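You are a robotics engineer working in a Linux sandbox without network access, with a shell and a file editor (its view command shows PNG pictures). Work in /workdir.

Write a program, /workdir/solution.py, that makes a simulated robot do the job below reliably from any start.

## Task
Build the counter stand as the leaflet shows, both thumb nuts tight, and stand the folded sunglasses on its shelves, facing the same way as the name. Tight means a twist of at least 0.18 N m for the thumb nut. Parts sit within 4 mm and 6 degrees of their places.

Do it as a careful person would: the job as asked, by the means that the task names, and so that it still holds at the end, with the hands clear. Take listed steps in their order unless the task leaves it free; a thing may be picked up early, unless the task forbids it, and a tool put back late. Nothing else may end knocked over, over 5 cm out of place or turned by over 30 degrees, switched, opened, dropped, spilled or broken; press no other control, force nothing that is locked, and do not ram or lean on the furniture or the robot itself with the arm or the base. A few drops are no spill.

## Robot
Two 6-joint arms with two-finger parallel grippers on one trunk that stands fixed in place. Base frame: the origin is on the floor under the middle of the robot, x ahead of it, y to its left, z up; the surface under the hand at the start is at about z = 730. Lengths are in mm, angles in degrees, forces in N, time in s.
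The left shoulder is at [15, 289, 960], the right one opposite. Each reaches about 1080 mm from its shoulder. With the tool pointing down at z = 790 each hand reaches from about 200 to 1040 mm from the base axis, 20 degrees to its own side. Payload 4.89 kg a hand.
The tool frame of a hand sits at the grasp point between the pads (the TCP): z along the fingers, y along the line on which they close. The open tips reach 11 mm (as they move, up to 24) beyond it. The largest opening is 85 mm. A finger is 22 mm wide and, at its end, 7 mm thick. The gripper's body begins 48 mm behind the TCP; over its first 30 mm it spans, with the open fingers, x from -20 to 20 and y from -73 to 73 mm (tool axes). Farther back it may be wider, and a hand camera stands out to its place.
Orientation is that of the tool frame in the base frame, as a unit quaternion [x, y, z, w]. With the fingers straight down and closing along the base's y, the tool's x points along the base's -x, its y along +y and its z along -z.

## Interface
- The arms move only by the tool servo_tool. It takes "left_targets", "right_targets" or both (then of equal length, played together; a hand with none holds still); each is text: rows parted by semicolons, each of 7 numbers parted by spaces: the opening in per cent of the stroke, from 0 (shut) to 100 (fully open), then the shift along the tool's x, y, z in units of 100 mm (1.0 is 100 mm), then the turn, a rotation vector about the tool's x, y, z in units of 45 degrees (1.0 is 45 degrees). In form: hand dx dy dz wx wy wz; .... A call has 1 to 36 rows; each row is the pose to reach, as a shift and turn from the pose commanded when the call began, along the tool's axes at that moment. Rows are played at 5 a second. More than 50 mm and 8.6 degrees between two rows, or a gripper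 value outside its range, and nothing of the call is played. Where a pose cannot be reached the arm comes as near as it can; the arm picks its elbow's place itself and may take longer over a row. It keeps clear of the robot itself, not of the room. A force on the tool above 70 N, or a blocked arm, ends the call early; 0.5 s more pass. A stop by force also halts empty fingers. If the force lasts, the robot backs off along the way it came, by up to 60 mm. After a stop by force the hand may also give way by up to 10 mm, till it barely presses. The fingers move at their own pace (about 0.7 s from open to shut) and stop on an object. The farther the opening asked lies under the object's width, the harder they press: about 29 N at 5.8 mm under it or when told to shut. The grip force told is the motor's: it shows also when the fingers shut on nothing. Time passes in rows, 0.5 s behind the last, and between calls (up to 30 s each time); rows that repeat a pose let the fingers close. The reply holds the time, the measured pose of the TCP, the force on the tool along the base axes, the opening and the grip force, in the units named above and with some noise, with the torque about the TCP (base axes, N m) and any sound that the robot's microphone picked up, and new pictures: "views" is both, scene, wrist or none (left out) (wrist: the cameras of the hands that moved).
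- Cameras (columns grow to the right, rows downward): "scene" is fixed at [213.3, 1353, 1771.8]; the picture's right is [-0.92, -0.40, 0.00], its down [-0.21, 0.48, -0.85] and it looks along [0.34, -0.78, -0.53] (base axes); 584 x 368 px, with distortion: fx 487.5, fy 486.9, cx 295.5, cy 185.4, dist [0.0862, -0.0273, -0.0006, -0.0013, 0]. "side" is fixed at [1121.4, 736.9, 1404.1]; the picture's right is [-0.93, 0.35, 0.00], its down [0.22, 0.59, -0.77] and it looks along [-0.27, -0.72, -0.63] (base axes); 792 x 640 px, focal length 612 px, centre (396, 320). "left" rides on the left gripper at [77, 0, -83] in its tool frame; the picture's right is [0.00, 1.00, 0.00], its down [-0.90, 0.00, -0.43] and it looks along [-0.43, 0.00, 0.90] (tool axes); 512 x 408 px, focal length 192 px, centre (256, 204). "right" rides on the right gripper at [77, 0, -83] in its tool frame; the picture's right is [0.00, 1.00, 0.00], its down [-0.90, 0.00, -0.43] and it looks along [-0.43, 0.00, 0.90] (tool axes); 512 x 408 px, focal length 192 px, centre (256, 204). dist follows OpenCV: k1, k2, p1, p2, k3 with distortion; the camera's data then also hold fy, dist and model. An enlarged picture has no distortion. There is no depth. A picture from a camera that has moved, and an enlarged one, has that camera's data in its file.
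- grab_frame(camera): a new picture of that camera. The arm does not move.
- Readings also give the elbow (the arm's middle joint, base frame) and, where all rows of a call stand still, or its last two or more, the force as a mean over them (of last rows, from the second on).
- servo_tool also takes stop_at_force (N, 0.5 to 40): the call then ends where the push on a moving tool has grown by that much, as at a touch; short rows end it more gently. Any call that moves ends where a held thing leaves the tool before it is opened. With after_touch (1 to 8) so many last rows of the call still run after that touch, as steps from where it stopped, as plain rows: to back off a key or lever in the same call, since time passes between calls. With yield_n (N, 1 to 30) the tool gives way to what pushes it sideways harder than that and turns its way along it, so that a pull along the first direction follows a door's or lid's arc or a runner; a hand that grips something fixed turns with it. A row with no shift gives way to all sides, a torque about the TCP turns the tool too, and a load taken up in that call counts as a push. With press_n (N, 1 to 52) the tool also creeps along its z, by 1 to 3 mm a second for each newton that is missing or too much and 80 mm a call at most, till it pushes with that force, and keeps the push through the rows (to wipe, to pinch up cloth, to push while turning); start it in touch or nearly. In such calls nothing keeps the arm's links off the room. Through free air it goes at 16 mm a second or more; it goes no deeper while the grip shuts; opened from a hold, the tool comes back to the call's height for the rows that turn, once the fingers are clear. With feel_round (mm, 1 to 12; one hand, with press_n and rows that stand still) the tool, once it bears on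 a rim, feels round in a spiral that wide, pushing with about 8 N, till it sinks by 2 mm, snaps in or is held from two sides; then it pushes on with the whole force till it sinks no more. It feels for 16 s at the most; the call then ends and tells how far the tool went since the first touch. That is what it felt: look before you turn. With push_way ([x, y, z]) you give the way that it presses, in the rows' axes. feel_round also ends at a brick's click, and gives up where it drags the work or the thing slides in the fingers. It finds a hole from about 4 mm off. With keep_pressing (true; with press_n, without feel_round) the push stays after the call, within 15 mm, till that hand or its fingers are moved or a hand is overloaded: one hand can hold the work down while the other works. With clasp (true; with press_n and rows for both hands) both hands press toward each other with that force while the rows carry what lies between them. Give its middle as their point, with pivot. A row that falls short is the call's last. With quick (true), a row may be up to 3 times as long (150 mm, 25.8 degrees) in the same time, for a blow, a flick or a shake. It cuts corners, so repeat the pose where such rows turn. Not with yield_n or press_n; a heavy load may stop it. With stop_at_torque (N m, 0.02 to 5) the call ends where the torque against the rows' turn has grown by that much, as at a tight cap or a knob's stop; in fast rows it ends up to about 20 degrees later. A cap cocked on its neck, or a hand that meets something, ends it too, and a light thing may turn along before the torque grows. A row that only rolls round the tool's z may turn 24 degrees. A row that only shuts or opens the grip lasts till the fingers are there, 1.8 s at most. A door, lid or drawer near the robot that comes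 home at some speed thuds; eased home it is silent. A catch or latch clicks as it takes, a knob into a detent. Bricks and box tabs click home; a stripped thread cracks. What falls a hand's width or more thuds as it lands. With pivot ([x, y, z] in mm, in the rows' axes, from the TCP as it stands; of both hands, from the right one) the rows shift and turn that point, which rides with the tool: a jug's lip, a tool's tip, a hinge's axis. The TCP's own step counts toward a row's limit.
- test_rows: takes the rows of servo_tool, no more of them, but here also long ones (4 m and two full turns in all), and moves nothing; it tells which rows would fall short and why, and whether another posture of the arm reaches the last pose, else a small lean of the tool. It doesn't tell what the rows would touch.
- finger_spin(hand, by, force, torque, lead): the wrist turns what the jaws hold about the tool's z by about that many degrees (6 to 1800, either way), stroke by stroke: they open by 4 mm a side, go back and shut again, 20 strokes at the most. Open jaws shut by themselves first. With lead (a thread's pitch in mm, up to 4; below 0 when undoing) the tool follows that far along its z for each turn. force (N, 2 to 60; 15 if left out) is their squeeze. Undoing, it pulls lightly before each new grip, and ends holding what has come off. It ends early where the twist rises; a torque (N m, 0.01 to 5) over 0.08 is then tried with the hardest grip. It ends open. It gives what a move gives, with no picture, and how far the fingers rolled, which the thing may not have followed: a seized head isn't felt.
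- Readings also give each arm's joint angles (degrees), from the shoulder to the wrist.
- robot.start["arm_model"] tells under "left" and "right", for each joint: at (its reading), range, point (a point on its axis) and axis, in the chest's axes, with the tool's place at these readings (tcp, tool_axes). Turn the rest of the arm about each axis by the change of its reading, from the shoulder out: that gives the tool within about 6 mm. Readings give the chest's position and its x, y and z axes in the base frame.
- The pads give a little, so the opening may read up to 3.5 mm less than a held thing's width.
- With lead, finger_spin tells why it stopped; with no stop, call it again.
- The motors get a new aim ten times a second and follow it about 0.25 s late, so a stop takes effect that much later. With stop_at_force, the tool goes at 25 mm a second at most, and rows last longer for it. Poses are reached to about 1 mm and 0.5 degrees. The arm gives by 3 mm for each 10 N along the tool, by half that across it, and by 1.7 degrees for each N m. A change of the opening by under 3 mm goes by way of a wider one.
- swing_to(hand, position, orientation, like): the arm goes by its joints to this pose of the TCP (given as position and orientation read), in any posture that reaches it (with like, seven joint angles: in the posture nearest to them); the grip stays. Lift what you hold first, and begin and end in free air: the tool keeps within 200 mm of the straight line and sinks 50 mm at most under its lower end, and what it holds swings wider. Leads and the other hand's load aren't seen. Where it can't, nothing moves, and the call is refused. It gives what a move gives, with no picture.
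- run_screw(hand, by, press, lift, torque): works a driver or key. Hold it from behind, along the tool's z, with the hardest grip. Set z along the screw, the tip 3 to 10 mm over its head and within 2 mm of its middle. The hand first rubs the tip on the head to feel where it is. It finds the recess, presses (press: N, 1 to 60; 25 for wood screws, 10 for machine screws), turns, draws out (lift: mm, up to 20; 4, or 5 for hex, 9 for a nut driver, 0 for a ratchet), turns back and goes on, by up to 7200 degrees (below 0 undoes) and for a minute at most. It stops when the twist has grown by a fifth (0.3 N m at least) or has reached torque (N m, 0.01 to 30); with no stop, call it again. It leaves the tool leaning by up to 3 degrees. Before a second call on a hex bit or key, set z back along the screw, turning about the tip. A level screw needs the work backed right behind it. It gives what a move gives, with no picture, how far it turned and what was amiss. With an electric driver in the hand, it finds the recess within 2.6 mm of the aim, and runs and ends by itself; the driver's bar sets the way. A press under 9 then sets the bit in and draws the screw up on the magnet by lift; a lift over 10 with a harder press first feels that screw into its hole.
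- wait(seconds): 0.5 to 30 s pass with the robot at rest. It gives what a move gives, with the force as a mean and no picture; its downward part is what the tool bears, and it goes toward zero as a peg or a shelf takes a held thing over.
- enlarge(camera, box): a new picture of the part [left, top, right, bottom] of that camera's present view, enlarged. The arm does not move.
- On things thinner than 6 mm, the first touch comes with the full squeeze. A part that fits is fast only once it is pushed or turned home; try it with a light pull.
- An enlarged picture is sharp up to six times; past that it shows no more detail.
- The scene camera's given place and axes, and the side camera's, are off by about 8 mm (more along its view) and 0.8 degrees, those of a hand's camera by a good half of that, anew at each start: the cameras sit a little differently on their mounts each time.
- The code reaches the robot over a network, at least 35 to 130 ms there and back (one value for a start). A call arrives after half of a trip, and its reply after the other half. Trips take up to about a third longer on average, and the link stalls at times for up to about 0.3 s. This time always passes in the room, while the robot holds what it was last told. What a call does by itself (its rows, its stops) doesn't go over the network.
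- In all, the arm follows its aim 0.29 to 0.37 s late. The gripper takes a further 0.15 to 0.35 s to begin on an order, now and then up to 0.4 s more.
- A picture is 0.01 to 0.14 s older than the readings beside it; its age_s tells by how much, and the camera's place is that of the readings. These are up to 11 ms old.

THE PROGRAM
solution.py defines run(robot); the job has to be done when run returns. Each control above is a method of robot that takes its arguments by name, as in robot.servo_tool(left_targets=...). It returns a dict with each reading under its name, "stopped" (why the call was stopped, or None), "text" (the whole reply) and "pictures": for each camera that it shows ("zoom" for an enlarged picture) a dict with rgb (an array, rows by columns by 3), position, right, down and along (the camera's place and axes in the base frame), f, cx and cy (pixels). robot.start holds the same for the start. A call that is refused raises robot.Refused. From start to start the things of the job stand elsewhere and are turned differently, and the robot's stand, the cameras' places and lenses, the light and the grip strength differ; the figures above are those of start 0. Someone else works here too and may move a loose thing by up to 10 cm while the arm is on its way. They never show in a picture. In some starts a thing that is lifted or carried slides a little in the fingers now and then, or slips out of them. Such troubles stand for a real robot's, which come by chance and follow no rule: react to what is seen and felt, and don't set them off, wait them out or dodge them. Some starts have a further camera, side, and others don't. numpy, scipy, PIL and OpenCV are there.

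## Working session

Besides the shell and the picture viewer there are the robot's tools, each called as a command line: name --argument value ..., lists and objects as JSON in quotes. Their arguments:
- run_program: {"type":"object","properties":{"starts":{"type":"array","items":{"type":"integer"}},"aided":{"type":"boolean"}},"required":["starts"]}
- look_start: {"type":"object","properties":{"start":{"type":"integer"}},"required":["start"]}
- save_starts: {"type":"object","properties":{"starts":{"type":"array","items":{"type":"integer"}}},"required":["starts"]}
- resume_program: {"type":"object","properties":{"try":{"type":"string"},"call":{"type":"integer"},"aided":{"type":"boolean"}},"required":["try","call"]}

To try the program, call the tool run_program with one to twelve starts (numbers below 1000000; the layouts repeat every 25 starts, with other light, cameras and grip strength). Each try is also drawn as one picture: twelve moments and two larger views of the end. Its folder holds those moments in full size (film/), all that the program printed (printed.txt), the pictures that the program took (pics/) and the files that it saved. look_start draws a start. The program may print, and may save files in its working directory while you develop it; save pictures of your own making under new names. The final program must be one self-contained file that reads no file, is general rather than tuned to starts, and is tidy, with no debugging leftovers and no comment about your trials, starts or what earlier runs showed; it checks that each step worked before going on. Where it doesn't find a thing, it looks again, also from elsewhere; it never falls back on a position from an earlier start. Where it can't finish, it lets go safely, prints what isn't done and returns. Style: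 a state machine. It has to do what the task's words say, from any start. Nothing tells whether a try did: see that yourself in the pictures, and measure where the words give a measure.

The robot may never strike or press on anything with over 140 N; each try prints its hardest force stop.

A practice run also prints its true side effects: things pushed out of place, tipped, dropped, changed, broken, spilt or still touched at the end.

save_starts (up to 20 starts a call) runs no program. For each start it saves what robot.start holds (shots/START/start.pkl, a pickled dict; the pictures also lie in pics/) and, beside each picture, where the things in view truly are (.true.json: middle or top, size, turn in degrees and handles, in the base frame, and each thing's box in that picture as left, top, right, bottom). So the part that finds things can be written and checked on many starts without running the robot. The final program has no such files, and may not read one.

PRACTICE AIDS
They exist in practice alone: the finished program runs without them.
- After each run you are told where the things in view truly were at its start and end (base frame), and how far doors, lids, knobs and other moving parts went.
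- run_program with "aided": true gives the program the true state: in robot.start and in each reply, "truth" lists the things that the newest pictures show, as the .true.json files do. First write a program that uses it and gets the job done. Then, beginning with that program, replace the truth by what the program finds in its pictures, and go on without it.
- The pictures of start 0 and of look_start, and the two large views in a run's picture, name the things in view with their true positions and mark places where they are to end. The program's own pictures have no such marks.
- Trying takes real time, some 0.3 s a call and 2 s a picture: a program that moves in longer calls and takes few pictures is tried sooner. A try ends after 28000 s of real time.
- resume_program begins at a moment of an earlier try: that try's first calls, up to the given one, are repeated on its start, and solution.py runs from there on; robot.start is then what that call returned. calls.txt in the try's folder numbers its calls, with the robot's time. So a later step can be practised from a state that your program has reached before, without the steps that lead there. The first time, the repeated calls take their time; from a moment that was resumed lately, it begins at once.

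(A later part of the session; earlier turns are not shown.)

```bash
cd /workdir; cat src/d_vision.py
```

```text
# ---------------------------------------------------------------------------- vision

FRAME_SIZE = np.array([512, 408])
FOCAL = 191.8
EDGE_WAYS = 8
FOUND = 0.2
CAMERA_DOUBT = np.array([5, 5, 5, 0.6, 0.6, 0.6])
CONTRASTS = {"brass": ("black", "slate"), "orange": ("black", "slate"), "maple": ("black", "slate"),
             "black": ("maple",), "white": ("black", "maple")}


def ramp(values, zero, one):
    return np.clip((values - zero) / (one - zero), 0, 1)


def all_of(*shares):
    return np.minimum.reduce(shares)


def shifted(shifts):
    """Frames from rows of three shifts and three turns."""
    return frame(shifts[..., :3], shifts[..., 3:])


def sample(image, pixels):
    """The image's values between its pixels."""
    rows = pixels.reshape(-1, pixels.shape[-2], 2).astype(np.float32)
    values = cv2.remap(image, rows, None, cv2.INTER_LINEAR, borderMode=cv2.BORDER_REPLICATE)
    return values.reshape(pixels.shape[:-1] + image.shape[2:])


def tangents_of(edges):
    return unit(np.cross(edges[:, 1], edges[:, 2]))


def showing(edges, eyes):
    """How plainly edges show from the eyes (in their own frame): 1 on the outline, less on a crease."""
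    first, second = (eyes @ edges[:, side].T > (edges[:, 0] * edges[:, side]).sum(-1) for side in (1, 2))
    return (first ^ second) + np.float32(0.5) * (first & second & ((edges[:, 1] * edges[:, 2]).sum(-1) < 0.7))


class Picture:
    """A picture from a hand camera, with the boxes of the robot that may hide things in it."""

    def __init__(self, data, arm, screens):
        self.rgb, self.arm, self.screens = data["rgb"], arm, screens
        self.mount = frame_of_axes(data["position"], data["right"], data["down"], data["along"])
        self.focal, self.centre = data["f"], np.array([data["cx"], data["cy"]]) - 0.5
        self.size = np.array(self.rgb.shape[1::-1])
        self.tool = self.mount @ inv(CAMERA_MOUNT)

    @property
    def smooth(self):
        return cv2.GaussianBlur(self.rgb.astype(np.float32), (0, 0), 0.8) + 6

    @property
    def tone(self):
        return np.log(self.smooth)

    @property
    def camera(self):
        return self.mount @ shifted(self.arm.camera_error)

    def pixels(self, local):
        """Where points in the camera's frame show."""
        return self.focal * local[..., :2] / np.maximum(local[..., 2:], 1) + self.centre

    def project(self, points):
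        return self.pixels(carry(inv(self.camera), points))

    def within(self, pixels, margin=3):
        return ((pixels > margin) & (pixels < self.size - 1 - margin)).all(-1)

    def rays(self, pixels):
        local = np.concatenate([(pixels - self.centre) / self.focal, np.ones_like(pixels[..., :1])], -1)
        return local @ self.camera[:3, :3].T

    def depths(self, boxes):
        """The depth of the nearest box at each pixel."""
        grid = np.stack(np.meshgrid(*(np.arange(1.5, size, 4) for size in self.size)), -1)
        depths = np.full(grid.shape[:2], 1e4, np.float32)
        for shape, corners in zip(boxes, carry(inv(self.camera) @ boxes, CUBE)):
            if corners[:, 2].max() > 0:
                pixels = self.pixels(corners) / 4
                (left, top), (right, bottom) = np.clip([pixels.min(0) - 1, pixels.max(0) + 2], 0, 1e4).astype(int)
                part = np.s_[top:bottom, left:right]
                depths[part] = np.minimum(depths[part], first_hit(self.camera[None, :3, 3], self.rays(grid[part]), shape[None]))
        return cv2.resize(cv2.erode(depths, np.ones((2, 2))), self.size, interpolation=cv2.INTER_NEAREST)

    def tint(self, colour):
        """For each pixel, from 0 to 1, how well it fits a material. Colours count relative to the table's."""
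        red, light, blue = np.moveaxis(self.tone - self.arm.table_tone, -1, 0)
        red, blue = red - light, blue - light
        match colour:
            case "table":
                return all_of(ramp(abs(blue), 0.07, 0.045), ramp(abs(red), 0.05, 0.03), ramp(light, -0.7, -0.5))
            case "maple":
                return all_of(ramp(red - blue, 0.08, 0.14), ramp(red, 0.025, 0.05), ramp(blue, -0.33, -0.25), ramp(red, 0.22, 0.15))
            case "slate":
                return all_of(ramp(blue - red, 0.16, 0.23), ramp(light, -1.5, -1.2))
            case "black":
                glossy = all_of(ramp(blue, 0.02, 0.045), ramp(light, -0.1, -0.3), ramp(blue - red, 0.23, 0.17))
                return np.maximum(all_of(ramp(light, -0.8, -1.2), ramp(blue, -0.1, 0)), glossy)
            case "brass":
                glaring = all_of(ramp(light, 0.2, 0.3), ramp(blue, -0.04, -0.09), ramp(red, 0.04, 0.02))
                return np.maximum(all_of(ramp(blue, -0.17, -0.33), ramp(red + 0.15 * blue, 0.22, 0.14)), glaring)
            case "orange":
                return ramp(red + 0.15 * blue, 0.14, 0.3)
            case "paper":
                paper = all_of(ramp(blue, 0.025, 0.045), ramp(light, -0.7, -0.5), ramp(blue - red, 0.15, 0.11))
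                return cv2.morphologyEx(cv2.medianBlur(paper, 5), cv2.MORPH_CLOSE, self.disc(90))
            case "white":
                plain = cv2.morphologyEx(cv2.GaussianBlur(blue, (0, 0), 1.5), cv2.MORPH_OPEN, self.disc(40))
                return all_of(ramp(blue - np.clip(plain, -0.02, 0.03), 0.015, 0.04), ramp(light, -0.95, -0.7))
            case "pit":
                depth = cv2.morphologyEx(light, cv2.MORPH_BLACKHAT, self.disc(40))
                return all_of(ramp(depth, 0.1, 0.3), ramp(blue, 0.06, 0.02), ramp(red, 0.08, 0.05))

    def disc(self, size):
        """A patch that covers about `size` of the table."""
        return np.ones([int(size * self.focal / (self.mount[2, 3] - TABLE_HEIGHT)) | 1] * 2, np.uint8)

    def relief(self):
        """The picture scaled so that its grain has slopes of about 1, and less where it is bright."""
        smooth = self.smooth
        grain = max(np.percentile(np.abs(np.gradient(smooth, axis=1)), 35), 0.12)
        return np.log(smooth + 100) * np.float32(100 / grain)

    def edge_distances(self):
        """For each of the ways an edge can run, each pixel's distance from the nearest such edge, in quarter pixels."""
        dx, dy = (cv2.Sobel(self.relief, cv2.CV_32F, *order) for order in ((1, 0), (0, 1)))
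        edges = cv2.Canny(dx.astype(np.int16), dy.astype(np.int16), 36, 72, L2gradient=True) > 0
        ways = np.arctan2(2 * (dx * dy).sum(-1), (dx ** 2 - dy ** 2).sum(-1)) / 2 + np.pi / 2
        near = [edges & (np.cos(2 * (ways - k * np.pi / EDGE_WAYS)) > 0.75) for k in range(EDGE_WAYS)]
        distances = (cv2.distanceTransform((~mask).astype(np.uint8), cv2.DIST_L2, 3) for mask in near)
        return np.array([np.minimum(4 * np.minimum(plane, 64) + 0.5, 255).astype(np.uint8) for plane in distances])

    def edge_matches(self, edges, pose, reach, boxes):
        """Seeks the plain edges of a thing within `reach`: their points, normals, image places and weights."""
        eye = place_of(self.camera)
        points = carry(pose, edges[:, 0])
        pixels = self.project(points)
        ways = self.project(points + tangents_of(edges) @ pose[:3, :3].T) - pixels
        scales = self.focal / np.maximum((points - eye) @ self.camera[:3, 2], 1)
        weights = showing(edges, place_of(inv(pose) @ self.camera)) * self.within(pixels, 5) * length(ways) / scales
        live = weights > 0.15
        live[live] = ~hidden(eye, points[live], boxes)
        if not live.any():
            return None
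        pixels, ways, scales = pixels[live], unit(ways[live]), scales[live]
        normals, span = ways[:, ::-1] * (1, -1), np.maximum(reach * scales, 2.0)
        shares = np.linspace(-1, 1, 25)
        line = pixels[:, None] + np.multiply.outer(span, shares)[..., None] * normals[:, None]
        low, high = (sum(sample(self.relief, line + (aside * ways + side * normals)[:, None]) for aside in (-1.5, 0, 1.5))
                     for side in (-0.5, 0.5))
        slopes = length(high - low) / 3
        before, middle, after = slopes[:, :-2], slopes[:, 1:-1], slopes[:, 2:]
        merits = ((middle > before) & (middle >= after) & (middle > 4.5)) * np.sqrt(middle) * np.exp(-shares[1:-1] ** 2)
        best = np.arange(len(line)), merits.argmax(1)
        fine = (before - after)[best] / np.minimum(2 * (before + after - 2 * middle)[best], -1e-9)
        offsets = span * (shares[1:-1][best[1]] + np.clip(fine, -0.5, 0.5) * (shares[1] - shares[0]))
        found = (merits[best] > 0) * ramp(middle[best], 3, 25)
        return Matches(self, edges[live, 0], normals / np.hypot(0.25 * scales, 0.45)[:, None],
                       pixels + offsets[:, None] * normals, weights[live], found)


@dataclass
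class Matches:
    """Points on a thing's edges and where a picture shows them. The normals scale pixels to likely errors.

    `anchor` is the thing's pose, where that is known.
    """
    picture: Picture
    points: np.ndarray
    normals: np.ndarray
    pixels: np.ndarray
    weights: np.ndarray
    found: np.ndarray
    anchor: np.ndarray = None

    def errors(self, poses, camera_errors=None):
        poses = poses if self.anchor is None else self.anchor
        cameras = self.picture.camera if camera_errors is None else self.picture.mount @ shifted(camera_errors)
        local = carry(inv(cameras) @ poses, self.points)
        return ((self.picture.pixels(local) - self.pixels) * self.normals).sum(-1)


class View:
    """A picture made ready to judge poses of one shape by its colour and its edges."""

    def __init__(self, picture, shape, depths, bare):
        """`depths` are those of the other things; `bare` marks where the background is plain."""
        self.picture, self.shape, self.depths = picture, shape, depths
        gain = 2 * picture.tint(shape.colour) - 1 if shape.colour else 0 * depths
        self.gain = np.where(bare, gain, np.minimum(gain, 0.2))
        self.edge_gain = np.where(bare, 1, 0.6).astype(np.float32)
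        self.spill = np.maximum(gain, 0) * bare
        self.likely = self.gain > 0.4 if shape.colour else bare
        self.keep(shape.edges, shape.faces, np.zeros((0, 3)))

    def keep(self, edges, faces, halo):
        """Takes samples of the shape's edges and faces, and of the points round it, to judge by."""
        rng = np.random.default_rng(0)
        self.edges, self.faces, self.halo = (rng.permutation(rows)[:240].astype(np.float32) for rows in (edges, faces, halo))
        self.mean_area = length(self.shape.faces[:, 1]).sum() / 4 * len(self.faces) / len(faces)

    def focus(self, pose):
        """Leaves out what the shape itself hides at about this pose, and adds points just beyond its outline."""
        eye, solids = place_of(inv(pose) @ self.picture.camera), self.shape.solids
        edges, faces = (rows[~hidden(eye, rows[:, 0] + 1.5 * unit(rows[:, 1:].sum(1)), solids)]
                        for rows in (self.shape.edges, self.shape.faces))
        halo = edges[:, 0] + (2 + 2 * length(eye) / self.picture.focal) * unit(edges[:, 1:].sum(1))
        if len(edges) and len(faces):
            self.keep(edges, faces, halo[np.isinf(first_hit(eye[None], halo - eye, grown(solids, 1)))])

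    def proposals(self, rest, heights, tilt, count, rng):
        """Shifts that put some point of the shape on a patch of its colour.

        The shape lies as in `rest`, with its middle at one of the heights, and is propped up by about `tilt`.
        """
        pixels = np.argwhere(self.likely)[:, ::-1].astype(float)
        if not len(pixels):
            return np.zeros((0, 6))
        turns = about(Z, rng.uniform(-180, 180, count)) @ frame(turn=rng.normal(size=(count, 3)) * (tilt, tilt, 0))
        corners = carry(rest, self.shape.corners)
        heights = rng.choice(heights, count) + corners[:, 2].min() - carry(turns, corners)[..., 2].min(1)
        points = carry(turns @ rest, rng.choice(self.faces[:, 0], count)[:, None])[:, 0]
        eye, rays = place_of(self.picture.camera), self.picture.rays(rng.choice(pixels, count))
        places = eye + rays * ((heights + points[:, 2] - eye[2]) / rays[:, 2])[:, None] - points
        return np.column_stack([places, turn_of(turns)])

    def locate(self, relative, points):
        """For each pose and point: the ray's slopes, the depth, the pixel's index and whether it is in sight."""
        picture = self.picture
        x, y, depth = np.moveaxis(relative[:, :3, :3] @ points.T + relative[:, :3, 3:], 1, 0)
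        depth = np.maximum(depth, 1)
        slopes, seen, index = (x / depth, y / depth), depth > 20, 0
        for slope, centre, size, stride in zip(slopes, picture.centre, picture.size, (1, picture.size[0])):
            pixel = (slope * float(picture.focal) + float(centre + 0.5)).astype(np.int32)
            seen &= (pixel > 1) & (pixel < size - 2)
            index = index + pixel * np.int32(stride)
        index *= seen
        return slopes, depth, index, seen & (depth < self.depths.take(index) + 3)

    def agreement(self, poses, tolerance):
        """For each pose: how much speaks for it, and how much of the shape is in sight (about 1 if all)."""
        relative = (inv(self.picture.camera) @ poses).astype(np.float32)
        middles = carry(relative, self.shape.middle[None])[:, 0]
        margin = -0.7 * self.shape.radius * self.picture.focal / np.maximum(middles[:, 2:], 20)
        live = self.picture.within(self.picture.pixels(middles), margin)
        scores, relative = np.zeros((2, len(poses))), relative[live]
        eyes = place_of(inv(relative))

        (right, down), depth, index, seen = self.locate(relative, self.edges[:, 0])
        dx, dy, dz = np.moveaxis(relative[:, :3, :3] @ tangents_of(self.edges).T, 1, 0)
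        dx, dy = dx - dz * right, dy - dz * down
        bins = (np.arctan2(dy, dx) * (EDGE_WAYS / np.pi) + 2 * EDGE_WAYS + 0.5).astype(np.int32) % EDGE_WAYS
        distances = self.picture.edge_distances.take(bins * self.depths.size + index) / np.float32(4)
        hits = np.maximum(1 - distances / (float(tolerance * self.picture.focal) / depth + 1.5), -0.3)
        weights = showing(self.edges, eyes) * np.hypot(dx, dy)
        weights *= seen / (weights.sum(1, keepdims=True) + 1e-9)
        scores[:, live] = (weights * hits * self.edge_gain.take(index)).sum(1), weights.sum(1)

        *_, index, seen = self.locate(relative, self.faces[:, 0])
        areas = seen * np.maximum(eyes @ self.faces[:, 1].T - (self.faces[:, 0] * self.faces[:, 1]).sum(-1), 0)
        scale = 1 / (self.mean_area * length(middles[live]))
        scores[:, live] += scale * (areas * self.gain.take(index)).sum(1), scale * areas.sum(1)

        *_, index, seen = self.locate(relative, self.halo)
        scores[0, live] -= (seen * self.spill.take(index)).sum(1) / (len(self.halo) + 1)
        return scores / 2


@dataclass
class Guess:
    """A shape's supposed pose, and how far it may be off along and about the axes of a pivot."""
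    shape: Shape
    pose: np.ndarray
    pivot: np.ndarray
< truncated lines 282-304 >
.../ chains
            shifts = best[:, None] + rng.normal(size=(len(best), count, 6)) * scatter * share * (np.arange(count) > 0)[:, None]
        return best[0]

    def matches(self, picture, pose, reach, boxes):
        screens = np.concatenate([picture.screens, boxes, pose @ self.shape.solids])
        return picture.edge_matches(self.shape.edges, pose, reach, screens)

    def adjust(self, matches, shift, reach, arms=()):
        """Fits the shift to the matches, and with it the errors of the cameras of `arms`. Also gives the misses."""
        doubt = np.concatenate([self.doubt] + [CAMERA_DOUBT] * len(arms))
        values = np.concatenate([shift] + [arm.camera_error for arm in arms])
        count = sum(len(match.points) for match in matches)
        matches = matches + [match for arm in arms for match in arm.landmarks]
        probes = np.vstack([0 * doubt, 0.01 * np.eye(len(doubt))])
        weights = np.concatenate([match.weights * match.found for match in matches])
        for _ in range(4):
            shifts, *cameras = np.split(values + probes, len(arms) + 1, 1)
            poses, cameras = self.poses(shifts), dict(zip(arms, cameras))
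            errors = np.concatenate([match.errors(poses, cameras.get(match.picture.arm)) for match in matches], 1)
            slopes = (errors[1:] - errors[0]) * 100 * doubt[:, None]
            trust = 0.15 * weights / (1 + (errors[0] / reach) ** 2) ** 1.5
            values -= doubt * np.linalg.solve((slopes * trust) @ slopes.T + np.eye(len(doubt)),
                                              slopes @ (trust * errors[0]) + values / np.maximum(doubt, 1e-9))
        for arm, error in zip(arms, values[6:].reshape(-1, 6)):
            arm.camera_error = error
        return values[:6], errors[0, :count]

    def polish(self, pictures, boxes, shift, reaches=(2.5, 1.5, 1, 1), arms=()):
        """Draws the shape's edges onto those in the pictures."""
        quality = 0.0
        for reach in reaches:
            matches = list(filter(None, (self.matches(picture, self.poses(shift), reach, boxes) for picture in pictures)))
            if matches:
                shift, misses = self.adjust(matches, shift, reach, arms)
                hits = (np.concatenate([match.found for match in matches]) > 0) & (np.abs(misses) < 2)
                quality = np.average(hits, weights=np.concatenate([match.weights for match in matches]))
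        return Fit(self.poses(shift), quality)


@dataclass
class Fit:
    """A measured pose, the share of its edges that were found, how well it agrees and how much of it shows."""
    pose: np.ndarray
    quality: float = 0.0
    agreement: float = 0.0
    sight: float = 0.0

    @property
    def worth(self):
        return self.agreement * min(2 * self.sight, 1)

    @property
    def plausible(self):
        return self.worth > 0.12


class Scene:
    """The table and the things on it, and the ways to find them in pictures."""

    def __init__(self):
        self.table = TABLE_HEIGHT
        self.table_outline = None
        self.things = []

    def named(self, name):
        return [thing for thing in self.things if thing.name == name]

    @property
    def foot(self):
        return self.named("foot")[0]

    def solids(self, *without):
        return np.concatenate([np.zeros((0, 4, 4))] + [t.pose @ t.shape.solids for t in self.things if t not in without])

    def find_table(self, pictures):
        """Learns the table's colour in each camera, and its outline."""
        grid = np.stack(np.meshgrid(np.arange(400.0, 1500, 5), np.arange(-1100.0, 1100, 5), self.table), -1)[:, :, 0]
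        middle = grid[(np.abs(grid - (850, -50, self.table)) < (200, 450, 1)).all(-1)]
        for arm in {picture.arm for picture in pictures}:
            own = [(picture, picture.project(middle)) for picture in pictures if picture.arm is arm]
            tones = np.concatenate([sample(picture.tone, pixels[None])[0, picture.within(pixels)] for picture, pixels in own])
            arm.table_tone = np.median(tones - tones[:, 1:2], 0) + np.median(tones[:, 1])
        top = np.max([sample(p.tint("table"), p.project(grid)) * p.within(p.project(grid)) for p in pictures], 0)
        top = cv2.morphologyEx((top > 0.5).astype(np.uint8), cv2.MORPH_OPEN, np.ones((7, 7)))
        _, labels, sizes, _ = cv2.connectedComponentsWithStats(top)
        self.table_outline = cv2.convexHull(grid[labels == 1 + sizes[1:, -1].argmax(), :2].astype(np.float32))

    def table_mask(self, picture):
        """Where a picture shows the table top, or things in front of it."""
        corners = np.insert(self.table_outline[:, 0], 2, self.table, 1)
        local = carry(inv(picture.camera), np.concatenate(np.linspace(corners, np.roll(corners, 1, 0), 20)))
        mask = np.zeros(picture.size[::-1], np.uint8)
        if (local[:, 2] > 15).sum() > 2:
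            cv2.fillConvexPoly(mask, cv2.convexHull(picture.pixels(local[local[:, 2] > 15]).astype(np.int32)), 1)
        return cv2.erode(mask, np.ones((9, 9))) > 0

    def views(self, shape, pictures, *without):
        """The pictures made ready for a shape, allowing for all things but those named."""
        unlike = CONTRASTS.get(shape.colour, ()) + ("pit",)
        plain = [thing for thing in self.things if thing.shape.colour in unlike]
        rest = [thing for thing in self.things if thing not in plain]
        aloft = shape in (EASEL, PADS) or any(picture.arm.load in without for picture in pictures)
        views = []
        for picture in pictures:
            robot = picture.depths(picture.screens)
            clutter, backdrop = (picture.depths(self.solids(*without, *others)) for others in (plain, rest))
            bare = (clutter > 5000) & ((robot > 5000) | ("black" in unlike))
            if not aloft:
                bare &= self.table_mask(picture) | (backdrop < 5000)
            views.append(View(picture, shape, np.minimum.reduce([robot, clutter, backdrop]), bare))
        return views

    def find(self, shape, pictures, *without, fallen=False):
        """The best place for a shape: upright on the table or, if it has fallen, lying or leaning anywhere."""
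        views = self.views(shape, pictures, *without)
        if not fallen:
            return self.scan(views, without, frame(), [self.table])
        levels = [self.table] + [base.corners[:, 2].max() for base in self.named("foot") + self.named("block")]
        lying, leaning = (max((self.scan(views, without, rest, levels, tilt) for rest in shape.rests), key=Fit.worth.fget)
                          for tilt in (0, 20))
        return leaning if leaning.worth > lying.worth + 0.06 else lying

    def scan(self, views, without, rest, levels, tilt=0):
        """The best fit of the views' shape where it lies as in `rest` on one of the levels, propped up by about `tilt`."""
        shape, rng = views[0].shape, np.random.default_rng(2)
        middle = carry(rest, shape.middle[None])[0]
        rest, areas = frame(-middle) @ rest, np.sqrt([view.likely.sum() for view in views])
        counts = 3000 * len(levels) * areas / (areas.sum() + 1e-9)
        shifts = np.concatenate([view.proposals(rest, levels + middle[2], tilt, int(count) + 1, rng)
                                 for view, count in zip(views, counts)])
        if not len(shifts):
            return Fit(frame())
        free = np.array([1, 1, tilt > 0, tilt > 0, tilt > 0, 1])
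        scatter = (3 + shape.radius / 25) * np.repeat([1, 80 / shape.radius], 3)
        guess = Guess(shape, rest, frame(), np.full(6, 1e4))
        guess = self.resting(shape, guess.poses(guess.search(views, shifts, scatter * free)), 5)
        return self.confirm(replace(guess, doubt=np.repeat(guess.doubt[[0, 5]], 3) * free), views, without)

    def resting(self, shape, pose, doubt):
        """The guess that a shape lies on the table near a pose."""
        pivot = frame(carry(pose, shape.middle[None])[0])
        return Guess(shape, pose, pivot, np.array([doubt, doubt, 0, 0, 0, min(60 * doubt / shape.radius, 20)]))

    def confirm(self, guess, views, without):
        views = [copy.copy(view) for view in views if view.agreement(guess.pose[None], 1)[1, 0] > 0]
        if not views:
            return Fit(guess.pose)
        for view in views:
            view.focus(guess.pose)
        fit = guess.polish([view.picture for view in views], self.solids(*without), guess.search(views))
        score, fit.sight = sum(view.agreement(fit.pose[None], 1)[:, 0] for view in views)
        fit.agreement = score / max(fit.sight, 0.05)
        return fit

    def measure(self, guess, pictures, *without):
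        """The pose near a guess that the pictures show."""
        return self.confirm(guess, self.views(guess.shape, pictures, *without), without)

    def expected(self, thing, doubt):
        """The guess that a thing is still about where it was."""
        if not thing.carrier:
            return self.resting(thing.shape, thing.pose, doubt)
        return Guess(thing.shape, thing.pose, thing.pose @ along(Z, 14), np.array([doubt, doubt, doubt, 1.5, 1.5, 2]))

    def riders(self, thing):
        return [other for other in self.things if other.carrier is thing]

    def relocate(self, thing, pictures, fallen=False):
        """Brings the poses of a thing and of its riders up to date. Tells whether the pictures show it."""
        riders = self.riders(thing)
        fit = self.measure(self.expected(thing, 3), pictures, thing)
        if fallen or fit.worth < 0.4 and fit.sight > 0.3 and not thing.carrier:
            elsewhere = self.find(thing.shape, pictures, thing, *riders, fallen=fallen)
            if elsewhere.worth > max(fit.worth + (0.12 if thing.carrier or not fallen else 0), FOUND):
                fit, thing.carrier, thing.rise, thing.unsure = elsewhere, None, Thing.rise, thing.name in MARKS
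                if thing.shape is BLOCK:
                    fit.pose = min(fit.pose @ about(Z, [0, 180]), key=lambda pose: apart(pose, thing.pose)[1])
        if fit.plausible:
            for rider in riders:
                rider.pose = fit.pose @ inv(thing.pose) @ rider.pose
            thing.pose = fit.pose
        return fit.plausible

    def lacking(self, name):
        wanted = max(1, sum(step.name == name for step in STEPS))
        return wanted - len(self.named(name))

    def discover(self, name, pictures, fallen=False):
        """Adds the things of a name that are still lacking, as far as the pictures show them."""
        for _ in range(self.lacking(name)):
            fit = self.find(SHAPES[name], pictures, fallen=fallen)
            if fit.worth > FOUND:
                self.things.append(Thing(name, fit.pose, unsure=name in MARKS))
                if name == "block":
                    self.unpack(self.things[-1], pictures)

    def spot_foot(self, picture):
        """The foot's pose, if a picture shows its four holes."""
        _, _, sizes, middles = cv2.connectedComponentsWithStats((picture.tint("pit") > 0.5).astype(np.uint8))
        eye, rays = place_of(picture.camera), picture.rays(middles)
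        depths = (self.table + FOOT_HEIGHT - eye[2]) / rays[:, 2]
        areas = sizes[:, 4] * (depths / picture.focal) ** 2 / -rays[:, 2]
        holes = (eye + rays * depths[:, None])[(areas > 120) & (areas < 600) & (sizes[:, 4] > 0.3 * sizes[:, 2:4].max(1) ** 2)]
        for left, right in itertools.permutations(holes - FOOT_HEIGHT * Z, 2):
            x = unit(right - left)
            pose = frame_of_axes((left + right) / 2, x, np.cross(Z, x), Z) @ along(Y, -FOOT_HOLES[0, 1])
            if length(carry(pose, np.insert(FOOT_HOLES, 2, FOOT_HEIGHT, 1))[:, None] - holes).min(1).max() < 8:
                return pose
        return None

    def unpack(self, block, pictures):
        """Adds the parts that stand in the block, which also tell which way round it is."""
        options = []
        for pose in block.pose @ about(Z, [0, 180]):
            parts = [Thing(name, pose @ place, block, 26) for name, place in BLOCK_PLACES]
            fits = [self.measure(self.expected(part, 1.5), pictures) for part in parts]
            options.append((sum(fit.worth for fit in fits), pose, parts, fits))
        _, block.pose, parts, fits = max(options, key=lambda option: option[0])
        self.things += [replace(part, pose=fit.pose) for part, fit in zip(parts, fits) if fit.agreement > 0]

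    def find_pads(self, picture):
        """Finds a hand's own pads in its picture, as landmarks for the fit of its camera's error."""
        picture.screens = picture.screens[:0]
        guess = Guess(PADS, picture.tool, picture.tool, CAMERA_DOUBT)
        fit = self.measure(guess, [picture])
        if fit.quality > 0.7:
            match = guess.matches(picture, fit.pose, 1, picture.screens)
            picture.arm.landmarks = [replace(match, weights=8 * match.weights, anchor=picture.tool)]

    def calibrate(self, pictures):
        """Fits the errors of the hand cameras, and the foot's pose, to pictures of the foot."""
        spotted = {picture: pose for picture in pictures if (pose := self.spot_foot(picture)) is not None}
        if not spotted:
            return False
        poses = np.array(list(spotted.values()))
        pose = poses[length(place_of(poses)[:, None] - place_of(poses)).sum(1).argmin()]
        others = self.named("foot")
        boxes, arms = self.solids(*others), list(dict.fromkeys(picture.arm for picture in pictures))
        guess = Guess(FOOT, pose, pose, np.array([10, 10, 3, 0.05, 0.05, 3]))
        singles = {picture: self.measure(self.resting(FOOT, own, 3), [picture], *others) for picture, own in spotted.items()}
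        matches = [guess.matches(picture, fit.pose, 3, boxes) for picture, fit in singles.items()]
        shift = guess.adjust(list(filter(None, matches)), np.zeros(6), 12, arms)[0]
        fit = guess.polish(pictures, boxes, shift, (6, 4, 3, 2, 1.5, 1, 1), arms)
        self.things = [thing for thing in self.things if thing not in others] + [Thing("foot", fit.pose)]
        return fit.quality > 0.5

    def markings(self, thing, pose, pictures):
        """How far the pictures show the marks of a thing where this pose has them (below zero: they are missing)."""
        signs = []
        for picture, mark in itertools.product(pictures, MARKS[thing.name]):
            points, eye = carry(pose, np.array([mark.points, mark.points + mark.aside])), place_of(picture.camera)
            if unit(points.mean((0, 1, 2)) - eye) @ pose[:3, :3] @ mark.inward > 0.35:
                pixels, screens = picture.project(points), np.concatenate([picture.screens, self.solids(thing)])
                seen = (picture.within(pixels) & ~hidden(eye, points, screens)).all((0, 1))
                if seen.mean() > 0.4:
                    on, beside = sample(picture.tone, pixels)[..., 1].mean(1)
                    signs.append(np.median(np.abs(on - beside)[seen]) / mark.contrast)
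        return np.clip(np.array(signs) - 1, -1, 1).sum()
```

```bash
cd /workdir; cat src/e_plan.py
```

```text
# ---------------------------------------------------------------------------- planning

STAND_OFF = 85.0
HOVER = 16.0


class Trouble(Exception):
    """Something did not go as planned."""


class NoWay(Trouble):
    """The arm can't get there."""


@functools.cache
def hand_boxes(opening):
    """The gripper, with a margin round all but its pads."""
    boxes = gripper_boxes(opening)
    return np.concatenate([boxes[:2], grown(boxes[2:], 3)])


def hands_of(grips, opened=False, releasing=False):
    return np.array([hand_boxes(grip.opening(releasing) if opened else grip.width) for grip in grips])


def visit_costs(arm, poses, grips, obstacles, rise, releasing=False):
    """What it costs the arm to take a part from, or leave it at, each pose by each grip (inf: it can't)."""
    tools = poses[:, None] @ tools_of(grips)
    shut, opened = hands_of(grips), hands_of(grips, True, releasing)
    stages = [(tools, shut), (along(Z, rise) @ tools, shut)]
    stages += [(tools @ along(Z, -back), opened) for back in (0, 25, 55, STAND_OFF)]
    joints, margins = arm.solve(np.array([stage for stage, _ in stages]))
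    margin = np.where(np.ptp(joints[..., 5], axis=0) < 90, margins.min(0), -1)
    room = np.where(margin > 0, 10.0, -1.0)
    for (_, hands), stage in zip(stages, joints):
        live = np.nonzero(room > 1.2)
        if len(live[0]):
            room[live] = np.minimum(room[live], clearance(arm.boxes(stage[live], hands[live[1]]), obstacles, 10))
    lean = np.degrees(np.arccos(np.clip(-tools[..., 2, 2], -1, 1)))
    costs = 0.6 * (lean / 60) ** 2 + 1.5 * np.maximum(0, 1 - margin / 20) ** 2 + 0.5 * (1 - room / 10) ** 2
    return np.where(room > 1.2, costs, np.inf)


def joint_path(arm, corners, spacing=10.0):
    """Joint angles along straight legs in joint space, about `spacing` of hand travel apart."""
    path = [corners[:1]]
    for start, end in zip(corners, corners[1:]):
        travel = np.radians(np.abs(end - start)) @ (900, 900, 550, 350, 300, 150)
        path.append(np.linspace(start, end, int(travel / spacing / 2) + 2)[1:])
    return np.concatenate(path)


def route(arm, start, goal, hand, obstacles, table):
    """A free way in joint space, and the room along it: out into free air, across, and in again."""
    low_things = np.concatenate([obstacles, [box((500, 1500), 1200, (0, table + 45))]])

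    def ways_out(joints, wanted):
        tool = arm.links(joints)[0]
        inward = unit((arm.base - place_of(tool)) * (1, 1, 0))
        shifts = np.array([up * Z + back * inward for up in (0, 30, 70, 120, 180, 250) for back in (0, 30, 80, 160)])
        ends, margins = arm.solve(np.concatenate([frame(shifts) @ tool, tool @ along(Z, [-50, -110])]))
        costs = np.r_[length(shifts), 50, 110]
        usable = (margins > -2) & (np.abs(ends[:, 5] - joints[5]) < 90)
        usable[usable] = clearance(arm.boxes(ends[usable], hand), low_things, wanted) >= wanted
        least = min(clearance(arm.boxes(joints, hand), obstacles, wanted) - 2, wanted - 2)
        return [(cost, end) for cost, end in zip(costs[usable], ends[usable])
                if clearance(arm.boxes(joint_path(arm, np.array([joints, end])), hand), obstacles, wanted).min() > least]

    def free(corners, wanted):
        path = joint_path(arm, np.array(corners), 20)
        return clearance(arm.boxes(path, hand), low_things, wanted).min() > wanted - 3

    for wanted in (35, 18, 8):
        pairs = sorted(itertools.product(ways_out(start, wanted), ways_out(goal, wanted)), key=lambda p: p[0][0] + p[1][0])
        trials = [[first, last] for (_, first), (_, last) in pairs[:100:3] + pairs[100::12]]
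        trials += [[first, (first + last) / 2 + (0, -up, bend, bend - up, 0, 0), last]
                   for up, bend in ((15, 0), (30, 10), (45, 35)) for (_, first), (_, last) in pairs[::max(1, len(pairs) // 6)]]
        for corners in trials:
            if (np.array(corners) < JOINT_HIGH + 2).all() and free(corners, wanted):
                path = joint_path(arm, np.array([start, *corners, goal]), 4)
                return path, clearance(arm.boxes(path, hand), obstacles, 35)
    raise NoWay(f"the {arm.name} arm finds no free way")


def viewpoints(arm, target, points, obstacles, screens, slants, distances, prefer=None):
    """Tool frames from which the arm's camera sees the points round `target`, the best first."""
    options = np.array(list(itertools.product(range(0, 360, 20), slants, distances, range(0, 360, 45))), float)
    heading, slant, distance, roll = options.T
    rays = frame(target) @ about(Z, heading) @ about(Y, 180 - slant)
    cameras = rays @ along(Z, -distance) @ about(Z, roll) @ about(X, -12)
    tools = cameras @ inv(CAMERA_MOUNT)
    joints, margins = arm.solve(tools)
    live = (margins > 6) & (tools[:, 2, 2] < 0.1)
    live[live] = clearance(arm.boxes(joints[live], hand_boxes(STROKE)), obstacles, 40) >= 40
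    tools, joints, eyes = tools[live], joints[live], place_of(cameras[live])
    spots, index = np.unique(eyes.round(1), axis=0, return_inverse=True)
    unseen = hidden(spots, points, screens, 3).mean(1)[index]
    costs = 6 * unseen + np.abs(joints - arm.joints).max(1) / 200 + np.maximum(0, 1 - margins[live] / 25)
    costs += (distance[live] - distances[0]) / 300 + np.abs(slant[live] - slants[0]) / 50
    if prefer:
        costs += prefer(unit(target - eyes), tools)
    return tools[np.argsort(costs)]


def stroke_range(arm, axis, grip, obstacles):
    """The angles about the axis between which the hand can turn a nut, the more anticlockwise one first."""
    angles = np.arange(-150, 151, 5)
    joints, margins = arm.solve(axis @ about(Z, angles) @ grip.tool)
    free = (margins > 2) & (clearance(arm.boxes(joints, hand_boxes(grip.opening(True))), obstacles, 2) > 1)
    high = np.min(angles[~free & (angles > 0)], initial=155) - 5
    low = np.max(angles[~free & (angles < 0)], initial=-155) + 5
    if high - low < 30:
        raise NoWay(f"the {arm.name} arm has no room to turn the nut")
    spare = max(0, high - low - 150) // 2
    return high - spare, low + spare


@dataclass(eq=False)
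class Plan:
    """How a part gets on: who holds it and how, and to which pose it goes for what."""
    cost: float
    arm: Arm
    grip: Grip
    action: str
    pose: np.ndarray
    next_grip: Grip = None


def best_of(plans):
    return min(filter(None, plans), key=lambda plan: plan.cost, default=None)


def cheapest(grips, costs, count):
    order = [i for i in np.argsort(costs)[:count] if np.isfinite(costs[i])]
    return [grips[i] for i in order], costs[order]


def spread(grips, costs, count):
    """Cheap grips that differ from one another."""
    grips, costs = cheapest(grips, costs, len(grips))
    tools, chosen = tools_of(grips), []
    handicap = np.zeros(len(grips))
    for _ in range(min(count, len(grips))):
        chosen.append(np.argmin(costs + handicap))
        distance, angle = apart(tools[chosen[-1]], tools)
        handicap = np.maximum(handicap, 1.5 * np.exp(-distance / 40 - angle / 30))
        handicap[chosen] = np.inf
    return [grips[i] for i in chosen], costs[chosen]


class Planner:
    """Finds the way of one thing to its seat: straight, from hand to hand, or by way of the table."""

    def __init__(self, cell, thing, step):
        self.cell, self.thing, self.step, self.shape = cell, thing, step, thing.shape
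        self.obstacles = cell.obstacles(thing)
        self.seats = cell.foot.pose @ step.seat @ self.shape.turns
        if self.shape is MIRROR:
            self.seats = np.concatenate(along(Z, [0, 8, 16, 24, 32])[:, None] @ self.seats)
        self.drops = self.seats[:, 2, 3] - self.seats[0, 2, 3]

    def seating(self, arm, grips):
        """The cost of seating the thing by each grip, and the seat that goes with it."""
        costs = np.concatenate([
            visit_costs(arm, self.seats[self.drops == drop], grips, self.obstacles, self.step.entry + HOVER - drop, True)
            + drop / 3 for drop in np.unique(self.drops)])
        if self.shape is NUT:
            turned = [np.roll(costs, notches, 0) for notches in range(6)]
            costs = np.max(turned[:4], 0) + 0.4 * np.isinf(turned[4:]).sum(0)
        return costs.min(0) + [grip.cost for grip in grips], self.seats[costs.argmin(0)]

    def endings(self):
        """For each arm, good grips by which it can seat the thing, with their costs."""
        return {arm: spread(self.shape.grips, self.seating(arm, self.shape.grips)[0], 24) for arm in self.cell.arms}

    @property
    def relays(self):
        """For each arm, grips from above, by which it can put the thing down for the other."""
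        costs = np.array([grip.cost + 8 + 4 * grip.tool[2, 2] for grip in self.shape.grips])
        return dict.fromkeys(self.cell.arms, spread(self.shape.grips, costs, 12))

    def picks(self, grips):
        """For each arm, those of the grips by which it can take the thing, with their costs."""
        if not grips:
            return {}
        if self.shape is NUT:
            grips = [replace(grip, tool=turn @ grip.tool) for turn in self.shape.turns for grip in grips]
        taken, pose = [grip.taken() for grip in grips], self.thing.pose[None]
        skews = length(turn_of(np.array([grip.skew for grip in grips])))
        costs = {arm: visit_costs(arm, pose, taken, self.obstacles, self.thing.rise)[0] + (skews > 0) + skews / 15
                 for arm in self.cell.arms}
        return {arm: cheapest(grips, costs[arm], len(grips)) for arm in costs if np.isfinite(costs[arm]).any()}

    def askew_grips(self):
        """Grips turned off the part's faces, for what is too far away to take squarely."""
        grips = []
        for grip in self.shape.grips:
            closing = (self.thing.pose @ grip.tool)[:3, 1]
            axes = [Z] + [unit(np.cross(Z, closing))] * (self.shape is BOARD)
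            if (self.thing.pose @ grip.tool)[2, 2] < -0.4:
                for axis, angle in itertools.product(axes, (-32, -22, -12, 12, 22, 32)):
                    skew = frame(grip.spot, self.thing.pose[:3, :3].T @ axis * angle) @ frame(np.negative(grip.spot))
                    grips.append(replace(grip, skew=skew, slack=16 + abs(angle) * 0.9))
        return self.shape.admitted(grips)

    def from_table(self):
        plan = self.onward(self.picks(self.shape.grips))
        if (plan is None or plan.cost > 6) and not self.thing.carrier:
            plan = best_of([plan, self.onward(self.picks(self.askew_grips()))])
        return plan

    def onward(self, holds):
        """The best plan from any of the holds: {arm: (grips, costs so far)}."""
        plans = []
        for arm, (grips, costs) in holds.items():
            ends, seats = self.seating(arm, grips)
            best = np.argmin(costs + ends)
            if np.isfinite(ends[best]):
                plans.append(Plan(costs[best] + ends[best], arm, grips[best], "seat", seats[best]))
        if min((plan.cost for plan in plans), default=np.inf) > 3 and not self.shape.tall:
            plans.append(self.by_table(holds))
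        if min((plan.cost for plan in plans if plan), default=np.inf) > (3 if self.shape.tall else 9):
            plans.append(self.by_hand(holds, self.endings))
        if not any(plans) and not self.shape.tall:
            fallen = {arm: hold for arm, hold in holds.items() if min(grip.tool[2, 2] for grip in hold[0]) > -0.5}
            plans.append(self.by_hand(fallen, self.relays))
        return best_of(plans)

    def by_table(self, holds):
        spots = self.cell.free_spots(self.thing)
        if not len(spots) or not holds:
            return None
        onward = np.full(len(spots), np.inf)
        for arm, (grips, costs) in self.endings.items():
            if grips:
                onward = np.minimum(onward, (visit_costs(arm, spots, grips, self.obstacles, 20) + costs).min(1))
        plans = []
        for arm, (grips, costs) in holds.items():
            grips, costs = spread(grips, costs + [min(grip.cost, 0.6) for grip in grips], 12)
            total = visit_costs(arm, spots, grips, self.obstacles, 20, True) + costs + onward[:, None] + 1.5
            spot, grip = np.unravel_index(total.argmin(), total.shape)
            if np.isfinite(total.min()):
                plans.append(Plan(total.min(), arm, grips[grip], "put down", spots[spot]))
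        return best_of(plans)

    def by_hand(self, holds, endings):
        def sweep(grips):
            opened = hands_of(grips, True)
            return tools_of(grips)[:, None] @ np.concatenate([along(Z, -back) @ opened for back in (0, 25, 55)], 1)

        pairs = []
        for giver, (grips, costs) in holds.items():
            taker = self.cell.other(giver)
            grips, costs = spread(grips, costs + [grip.cost / 2 for grip in grips], 60)
            shut, swept = tools_of(grips)[:, None] @ hands_of(grips), sweep(grips)
            for end, end_cost in zip(*endings[taker]):
                room = np.minimum(clearance(shut, sweep([end])[0], 15),
                                  clearance(swept, end.tool @ hand_boxes(end.width), 15))
                pairs += [(cost + end_cost + 2 * (1 - gap / 15) ** 2, giver, grip, end)
                          for cost, gap, grip in zip(costs, room, grips) if gap > 4]
        pairs = sorted(pairs, key=lambda pair: pair[0])[:80:2]
        tilted = frame(turn=np.multiply.outer([-90, -45, 45, 90], [X, Y])).reshape(-1, 4, 4)
        return self.meeting(pairs, frame()[None]) or self.meeting(pairs, tilted)

    def meeting(self, pairs, tilts):
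        """The best hand-over by one of the pairs of grips, with the thing tilted in one of the given ways."""
        places = [(x, y, self.cell.table + z) for x, z in ((560, 230), (680, 300)) for y in (-120, 0, 120)]
        poses = (frame(places)[:, None] @ about(Z, np.arange(0, 360, 20))).reshape(-1, 1, 4, 4)
        poses = (poses @ tilts @ frame(-self.shape.middle)).reshape(-1, 4, 4)
        poses = poses[clearance(poses[:, None] @ self.shape.hull, self.obstacles, 50) >= 50]
        plans = []
        for cost, giver, grip, end in pairs:
            taker = self.cell.other(giver)
            costs = (visit_costs(giver, poses, [grip], self.obstacles, 0) + visit_costs(taker, poses, [end], self.obstacles, 0))[:, 0]
            for index in np.argsort(costs)[:min(4, np.isfinite(costs).sum())]:
                backs = along(Z, [0, -STAND_OFF])
                first, second = (arm.boxes(arm.solve(poses[index] @ hold.tool @ backs)[0], hand_boxes(hold.opening()))
                                 for arm, hold in ((giver, grip), (taker, end)))
                if min(clearance(a[:, :6], np.concatenate(b), 40).min() for a, b in ((first, second), (second, first))) >= 40:
                    plans.append(Plan(cost + costs[index] / 2 + 1.5, giver, grip, "hand over", poses[index], end))
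                    break
            if len(plans) >= 5:
                break
        return best_of(plans)
```

```bash
cd /workdir; cat src/f_cell.py
```

```text
# ---------------------------------------------------------------------------- the robot in its cell

STRAIGHT_DOWN = about(Y, 180)
HOLD_DOUBT = np.array([4, 1, 3, 1.2, 5, 1.2])


class Cell(Scene):
    """The robot among the things, and its basic moves."""

    def __init__(self, robot):
        super().__init__()
        self.robot = robot
        self.arms = [Arm("left", robot.start), Arm("right", robot.start)]
        self.at_rest = True

    def other(self, arm):
        return self.arms[arm is self.arms[0]]

    def obstacles(self, *without):
        room = [box((450, 1600), 1200, (self.table - 100, self.table)), TRUNK]
        return np.concatenate([room] + [thing.hull for thing in self.things if thing not in without])

    def free_spots(self, thing, count=120):
        """Poses on the table at which the thing can be put down with room round it."""
        grid = [(x, y, self.table) for x in range(520, 900, 30) for y in range(-560, 560, 30)
                if cv2.pointPolygonTest(self.table_outline, (x, y), True) > 40]
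        poses = frame(grid)[:, None] @ about(Z, np.arange(0, 360, 20)) @ frame(-thing.shape.middle * (1, 1, 0))
        poses = poses.reshape(-1, 4, 4)
        bounds = box(*zip(thing.shape.corners.min(0), thing.shape.corners.max(0)))
        room = clearance(poses[:, None] @ bounds, self.obstacles(thing)[2:], 70)
        mixing = np.random.default_rng(0).uniform(0, 20, len(poses))
        order = np.argsort(0.05 * np.abs(poses[:, 0, 3] - 740) + mixing - room)
        return poses[order[room[order] > 20][:count]]

    def call(self, control, **arguments):
        reply = getattr(self.robot, control)(**arguments)
        self.at_rest = control != "servo_tool"
        for arm in self.arms:
            if f"{arm.name}_position" in reply:
                arm.read(reply)
        for arm in self.arms:
            if arm.load:
                arm.load.pose = arm.tool @ inv(arm.hold)
                if not arm.holding:
                    raise Trouble(f"the {arm.load.name} slipped out of the hand")
        return reply

    def play(self, arm, tools, opening=None, **options):
        """Plays tool frames as rows. Tells why the arm stopped early, if it did."""
        if opening is not None:
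            arm.opening = opening
        while len(tools):
            steps = inv(arm.command) @ tools
            wide = np.nonzero(length(turn_of(steps)) > 160)[0]
            count = min([36, len(tools), *wide[:1]])
            rows = np.column_stack([np.full(count, arm.opening / STROKE * 100),
                                    place_of(steps[:count]) / 100, turn_of(steps[:count]) / 45])
            text = "; ".join(" ".join(f"{value:.6f}" for value in row) for row in rows)
            stopped = self.call("servo_tool", **{f"{arm.name}_targets": text}, **options)["stopped"]
            if stopped or "press_n" in options:
                arm.command = arm.tool
                return stopped
            arm.command, tools = tools[count - 1], tools[count:]
        return None

    def glide(self, arm, tool, step=25.0, **options):
        """A straight move."""
        distance, angle = apart(arm.command, tool)
        count = int(max(distance / step, angle / 6)) + 1
        return self.play(arm, blend(arm.command, tool, np.arange(1, count + 1) / count), **options)

    def set_fingers(self, arm, opening):
        self.play(arm, arm.command[None], opening)

    def settle(self, arm, tool, within=0.4, tries=4):
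        """Goes to a tool frame close by in free air, and trims the pose till it reads right."""
        for _ in range(tries):
            arm.command = blend(arm.command, arm.tool, 0.7)
            if self.glide(arm, tool, 12, stop_at_force=15):
                raise Trouble(f"the {arm.name} hand met something")
            if close(arm.tool, tool, within, 0.7 * within):
                break

    def travel(self, arm, tool, opening=None):
        """Takes the arm, and what it holds, through free air to a tool frame."""
        (start, goal), (_, margin) = arm.solve(np.array([arm.command, tool]))
        if margin < -3:
            raise NoWay(f"the {arm.name} arm can't reach the pose")
        hand = [hand_boxes(round(arm.width))]
        if arm.load:
            hand.append(inv(arm.hold) @ arm.load.shape.hull)
        if opening is not None and abs(opening - arm.width) > 1:
            hand.append(hand_boxes(opening))
        obstacles = np.concatenate([self.obstacles(arm.load), grown(self.other(arm).body(), 5)])
        path, room = route(arm, start, goal, np.concatenate(hand), obstacles, self.table)
        tools = arm.links(path)[0]
        distance, angle = apart(tools[:-1], tools[1:])
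        if arm.load:
            room = np.minimum(room, length(place_of(tools) - place_of(tool)) / 4)
        pace = np.clip(np.minimum(room[:-1], room[1:]) / 30, 0.3, 1)
        effort = np.r_[0, np.cumsum(np.maximum(distance / 46, angle / 8) / pace + 1e-6)]
        marks = np.linspace(0, effort[-1], int(effort[-1]) + 2)[int(close(tools[0], arm.command, 1, 0.2)):]
        rows = arm.links(np.column_stack([np.interp(marks, effort, joint) for joint in path.T]))[0]
        stopped = self.play(arm, np.concatenate([rows, [tool]]), opening)
        if not stopped and not close(arm.tool, tool, 6, 3):
            self.call("wait", seconds=1)
        missed = apart(arm.tool, tool)[0]
        arm.command = blend(arm.command, arm.tool, 0.6 if missed < 6 else 1)
        if stopped or missed > 12:
            raise Trouble(f"the {arm.name} arm did not arrive")

    def park(self, *arms):
        for arm in arms:
            home = frame((arm.base[0] + 380, arm.base[1] + 60 * arm.side, self.table + 330)) @ STRAIGHT_DOWN
            if not arm.load and not close(arm.tool, home, 20, 10):
                self.travel(arm, home, STROKE)

    def look(self, arm, points, margin=0.12):
        """A picture of the arm's camera, enlarged to what it takes to show the points."""
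        if not self.at_rest:
            self.call("wait", seconds=0.5)
        local = carry(inv(arm.tool @ CAMERA_MOUNT), points)
        pixels = np.clip(FOCAL * local[:, :2] / np.maximum(local[:, 2:], 1) + FRAME_SIZE / 2, 0, FRAME_SIZE)
        share = np.clip((np.ptp(pixels, axis=0) / FRAME_SIZE).max() * (1 + 2 * margin), 1 / 6, 1)
        half = FRAME_SIZE * share / 2
        middle = np.clip((pixels.min(0) + pixels.max(0)) / 2, half, FRAME_SIZE - half)
        reply = self.call("enlarge", camera=arm.name, box=[round(v) for v in (*(middle - half), *(middle + half))])
        screens = np.concatenate([arm.body()[6:-3], self.other(arm).body()])
        picture = Picture(reply["pictures"]["zoom"], arm, screens)
        arm.offsets.append(place_of(picture.tool) - place_of(arm.reading))
        return picture

    def observe(self, arm, points, slants, distances, prefer=None, avoid=()):
        """Takes the arm's empty hand to where its camera sees the points. Tells whether it got there."""
        obstacles = np.concatenate([self.obstacles(), self.other(arm).body(), *avoid])
        screens = np.concatenate([self.other(arm).body(), self.solids()])
        for tool in viewpoints(arm, points.mean(0), points, obstacles, screens, slants, distances, prefer)[:40:8]:
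            try:
                self.travel(arm, tool, STROKE)
                return True
            except NoWay:
                continue
        return False

    def view(self, points, slants, distances, prefer=None):
        """Pictures of the points from each free hand that can get a view of them."""
        pictures = []
        for arm in self.arms:
            if not arm.load and self.observe(arm, points, slants, distances, prefer):
                pictures.append(self.look(arm, points))
                self.park(arm)
        return pictures

    def sweep(self, aside):
        """Pictures of the whole table, from places that lie `aside` of the usual ones."""
        pictures = []
        for arm, lanes in zip(self.arms, ((330, 60), (-480, -200))):
            for y, (x, pitch) in itertools.product(() if arm.load else lanes, ((700, 26), (760, 53))):
                camera = frame((x - abs(aside) / 2, y + aside, self.table + 470)) @ about(Y, 180 - pitch) @ about(Z, 90)
                try:
                    self.travel(arm, camera @ inv(CAMERA_MOUNT), STROKE)
                except NoWay:
                    continue
                pictures.append(self.look(arm, carry(camera, np.array([(-72, -97, 100), (72, 17, 100)])), 0))
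            self.park(arm)
        return pictures

    def close_in(self, arm, tool):
        """Brings the open fingers round a thing."""
        self.settle(arm, tool @ along(Z, -STAND_OFF), 1.5, 1)
        self.settle(arm, tool @ along(Z, -26), 0.7, 3)
        if self.glide(arm, tool, stop_at_force=8) and not close(arm.tool, tool, 3, 3):
            raise Trouble(f"the {arm.name} hand met something")

    def clasp(self, arm, thing, grip):
        """Shuts the fingers on a thing; on sunglasses only lightly."""
        for opening in np.arange(grip.width - 2, 5, -3.1) if "glasses" in thing.name else [0]:
            self.set_fingers(arm, opening)
            if arm.squeeze > 7:
                break
        if not arm.holding or abs(arm.width - grip.width) > 6:
            raise Trouble(f"the fingers did not find the {thing.name}")
        miss = place_of(inv(thing.pose @ grip.taken().tool) @ arm.tool) * (1, 0, 1)
        arm.load, arm.grip, arm.hold = thing, replace(grip, skew=frame()), grip.tool @ frame(miss)

    def let_go(self, arm):
        arm.load = None
        self.set_fingers(arm, arm.grip.opening(releasing=True))
        self.glide(arm, arm.command @ along(Z, -STAND_OFF), 20)

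    def measure_hold(self, arm, pictures):
        """Measures how the held thing sits between the fingers."""
        thing, tool = arm.load, next(picture.tool for picture in pictures if picture.arm is arm)
        fits, jammed = [], arm.width > arm.grip.width + 1.2 and "glasses" not in thing.name
        for scale in (1, (3, 3, 3, 8, 3, 8) if jammed else (3, 1, 3, 1, 3, 1)):
            guess = Guess(thing.shape, tool @ inv(arm.hold), tool @ along(Z, 8), HOLD_DOUBT * scale)
            fits.append(self.measure(guess, pictures, thing))
        fit = fits[1] if fits[1].agreement > fits[0].agreement + 0.05 else fits[0]
        if fit.agreement > 0.05:
            arm.hold = inv(fit.pose) @ tool
            thing.pose = arm.tool @ inv(arm.hold)

    def hover(self, arm, pose, entry, spot):
        """Holds the load over a pose that it is to enter, and looks at it and at the spot with both cameras."""
        thing, observer = arm.load, self.other(arm)
        self.travel(arm, along(Z, entry + HOVER) @ pose @ arm.hold)
        points = np.concatenate([thing.corners, spot + 14 * CUBE])
        ways = pose @ arm.hold @ along(Z, [0, -STAND_OFF])
        room = arm.boxes(arm.solve(ways)[0], hand_boxes(arm.grip.opening()))
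        across = 0.65 if thing.shape is NUT else 1
        self.observe(observer, points, (62, 50, 75), 200 + thing.shape.radius + np.array([0, 90, 200]),
                     lambda rays, _: 2 * np.abs(across - np.abs(unit(rays * (1, 1, 0)) @ arm.tool[:3, 1])), room)
        pictures = [self.look(hand, points) for hand in self.arms]
        self.measure_hold(arm, pictures)
        return pictures

    def lower(self, arm, mouth, seat, entry, force, slack):
        """Lowers the load through the mouth to within `slack` of its seat, feeling for the way where it catches."""
        def height():
            return arm.load.pose[2, 3] - seat[2, 3]

        self.settle(arm, along(Z, entry + 5) @ mouth @ arm.hold)
        caught = entry > 20 and self.glide(arm, along(Z, entry - 8) @ mouth @ arm.hold, stop_at_force=force)
        for _ in range(3):
            if not caught:
                self.glide(arm, along(Z, -6) @ seat @ arm.hold, stop_at_force=force)
            before = height()
            if before > slack and force > 5:
                down = arm.command[:3, :3].T @ -Z
                self.play(arm, np.array([arm.command] * 2), press_n=8, feel_round=4, push_way=down.tolist())
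            if height() <= slack:
                return
            if height() > before - 3:
                break
            caught = entry < 40
        self.glide(arm, along(Z, entry + HOVER - height()) @ arm.command, 12)
        raise Trouble(f"the {arm.load.name} does not go down to its place")

    def set_down(self, arm, pose, entry=0):
        self.hover(arm, pose, entry, place_of(pose))
        self.lower(arm, pose, pose, entry, 6 if entry else 3, 7)
        self.let_go(arm)
        self.park(self.other(arm))
```

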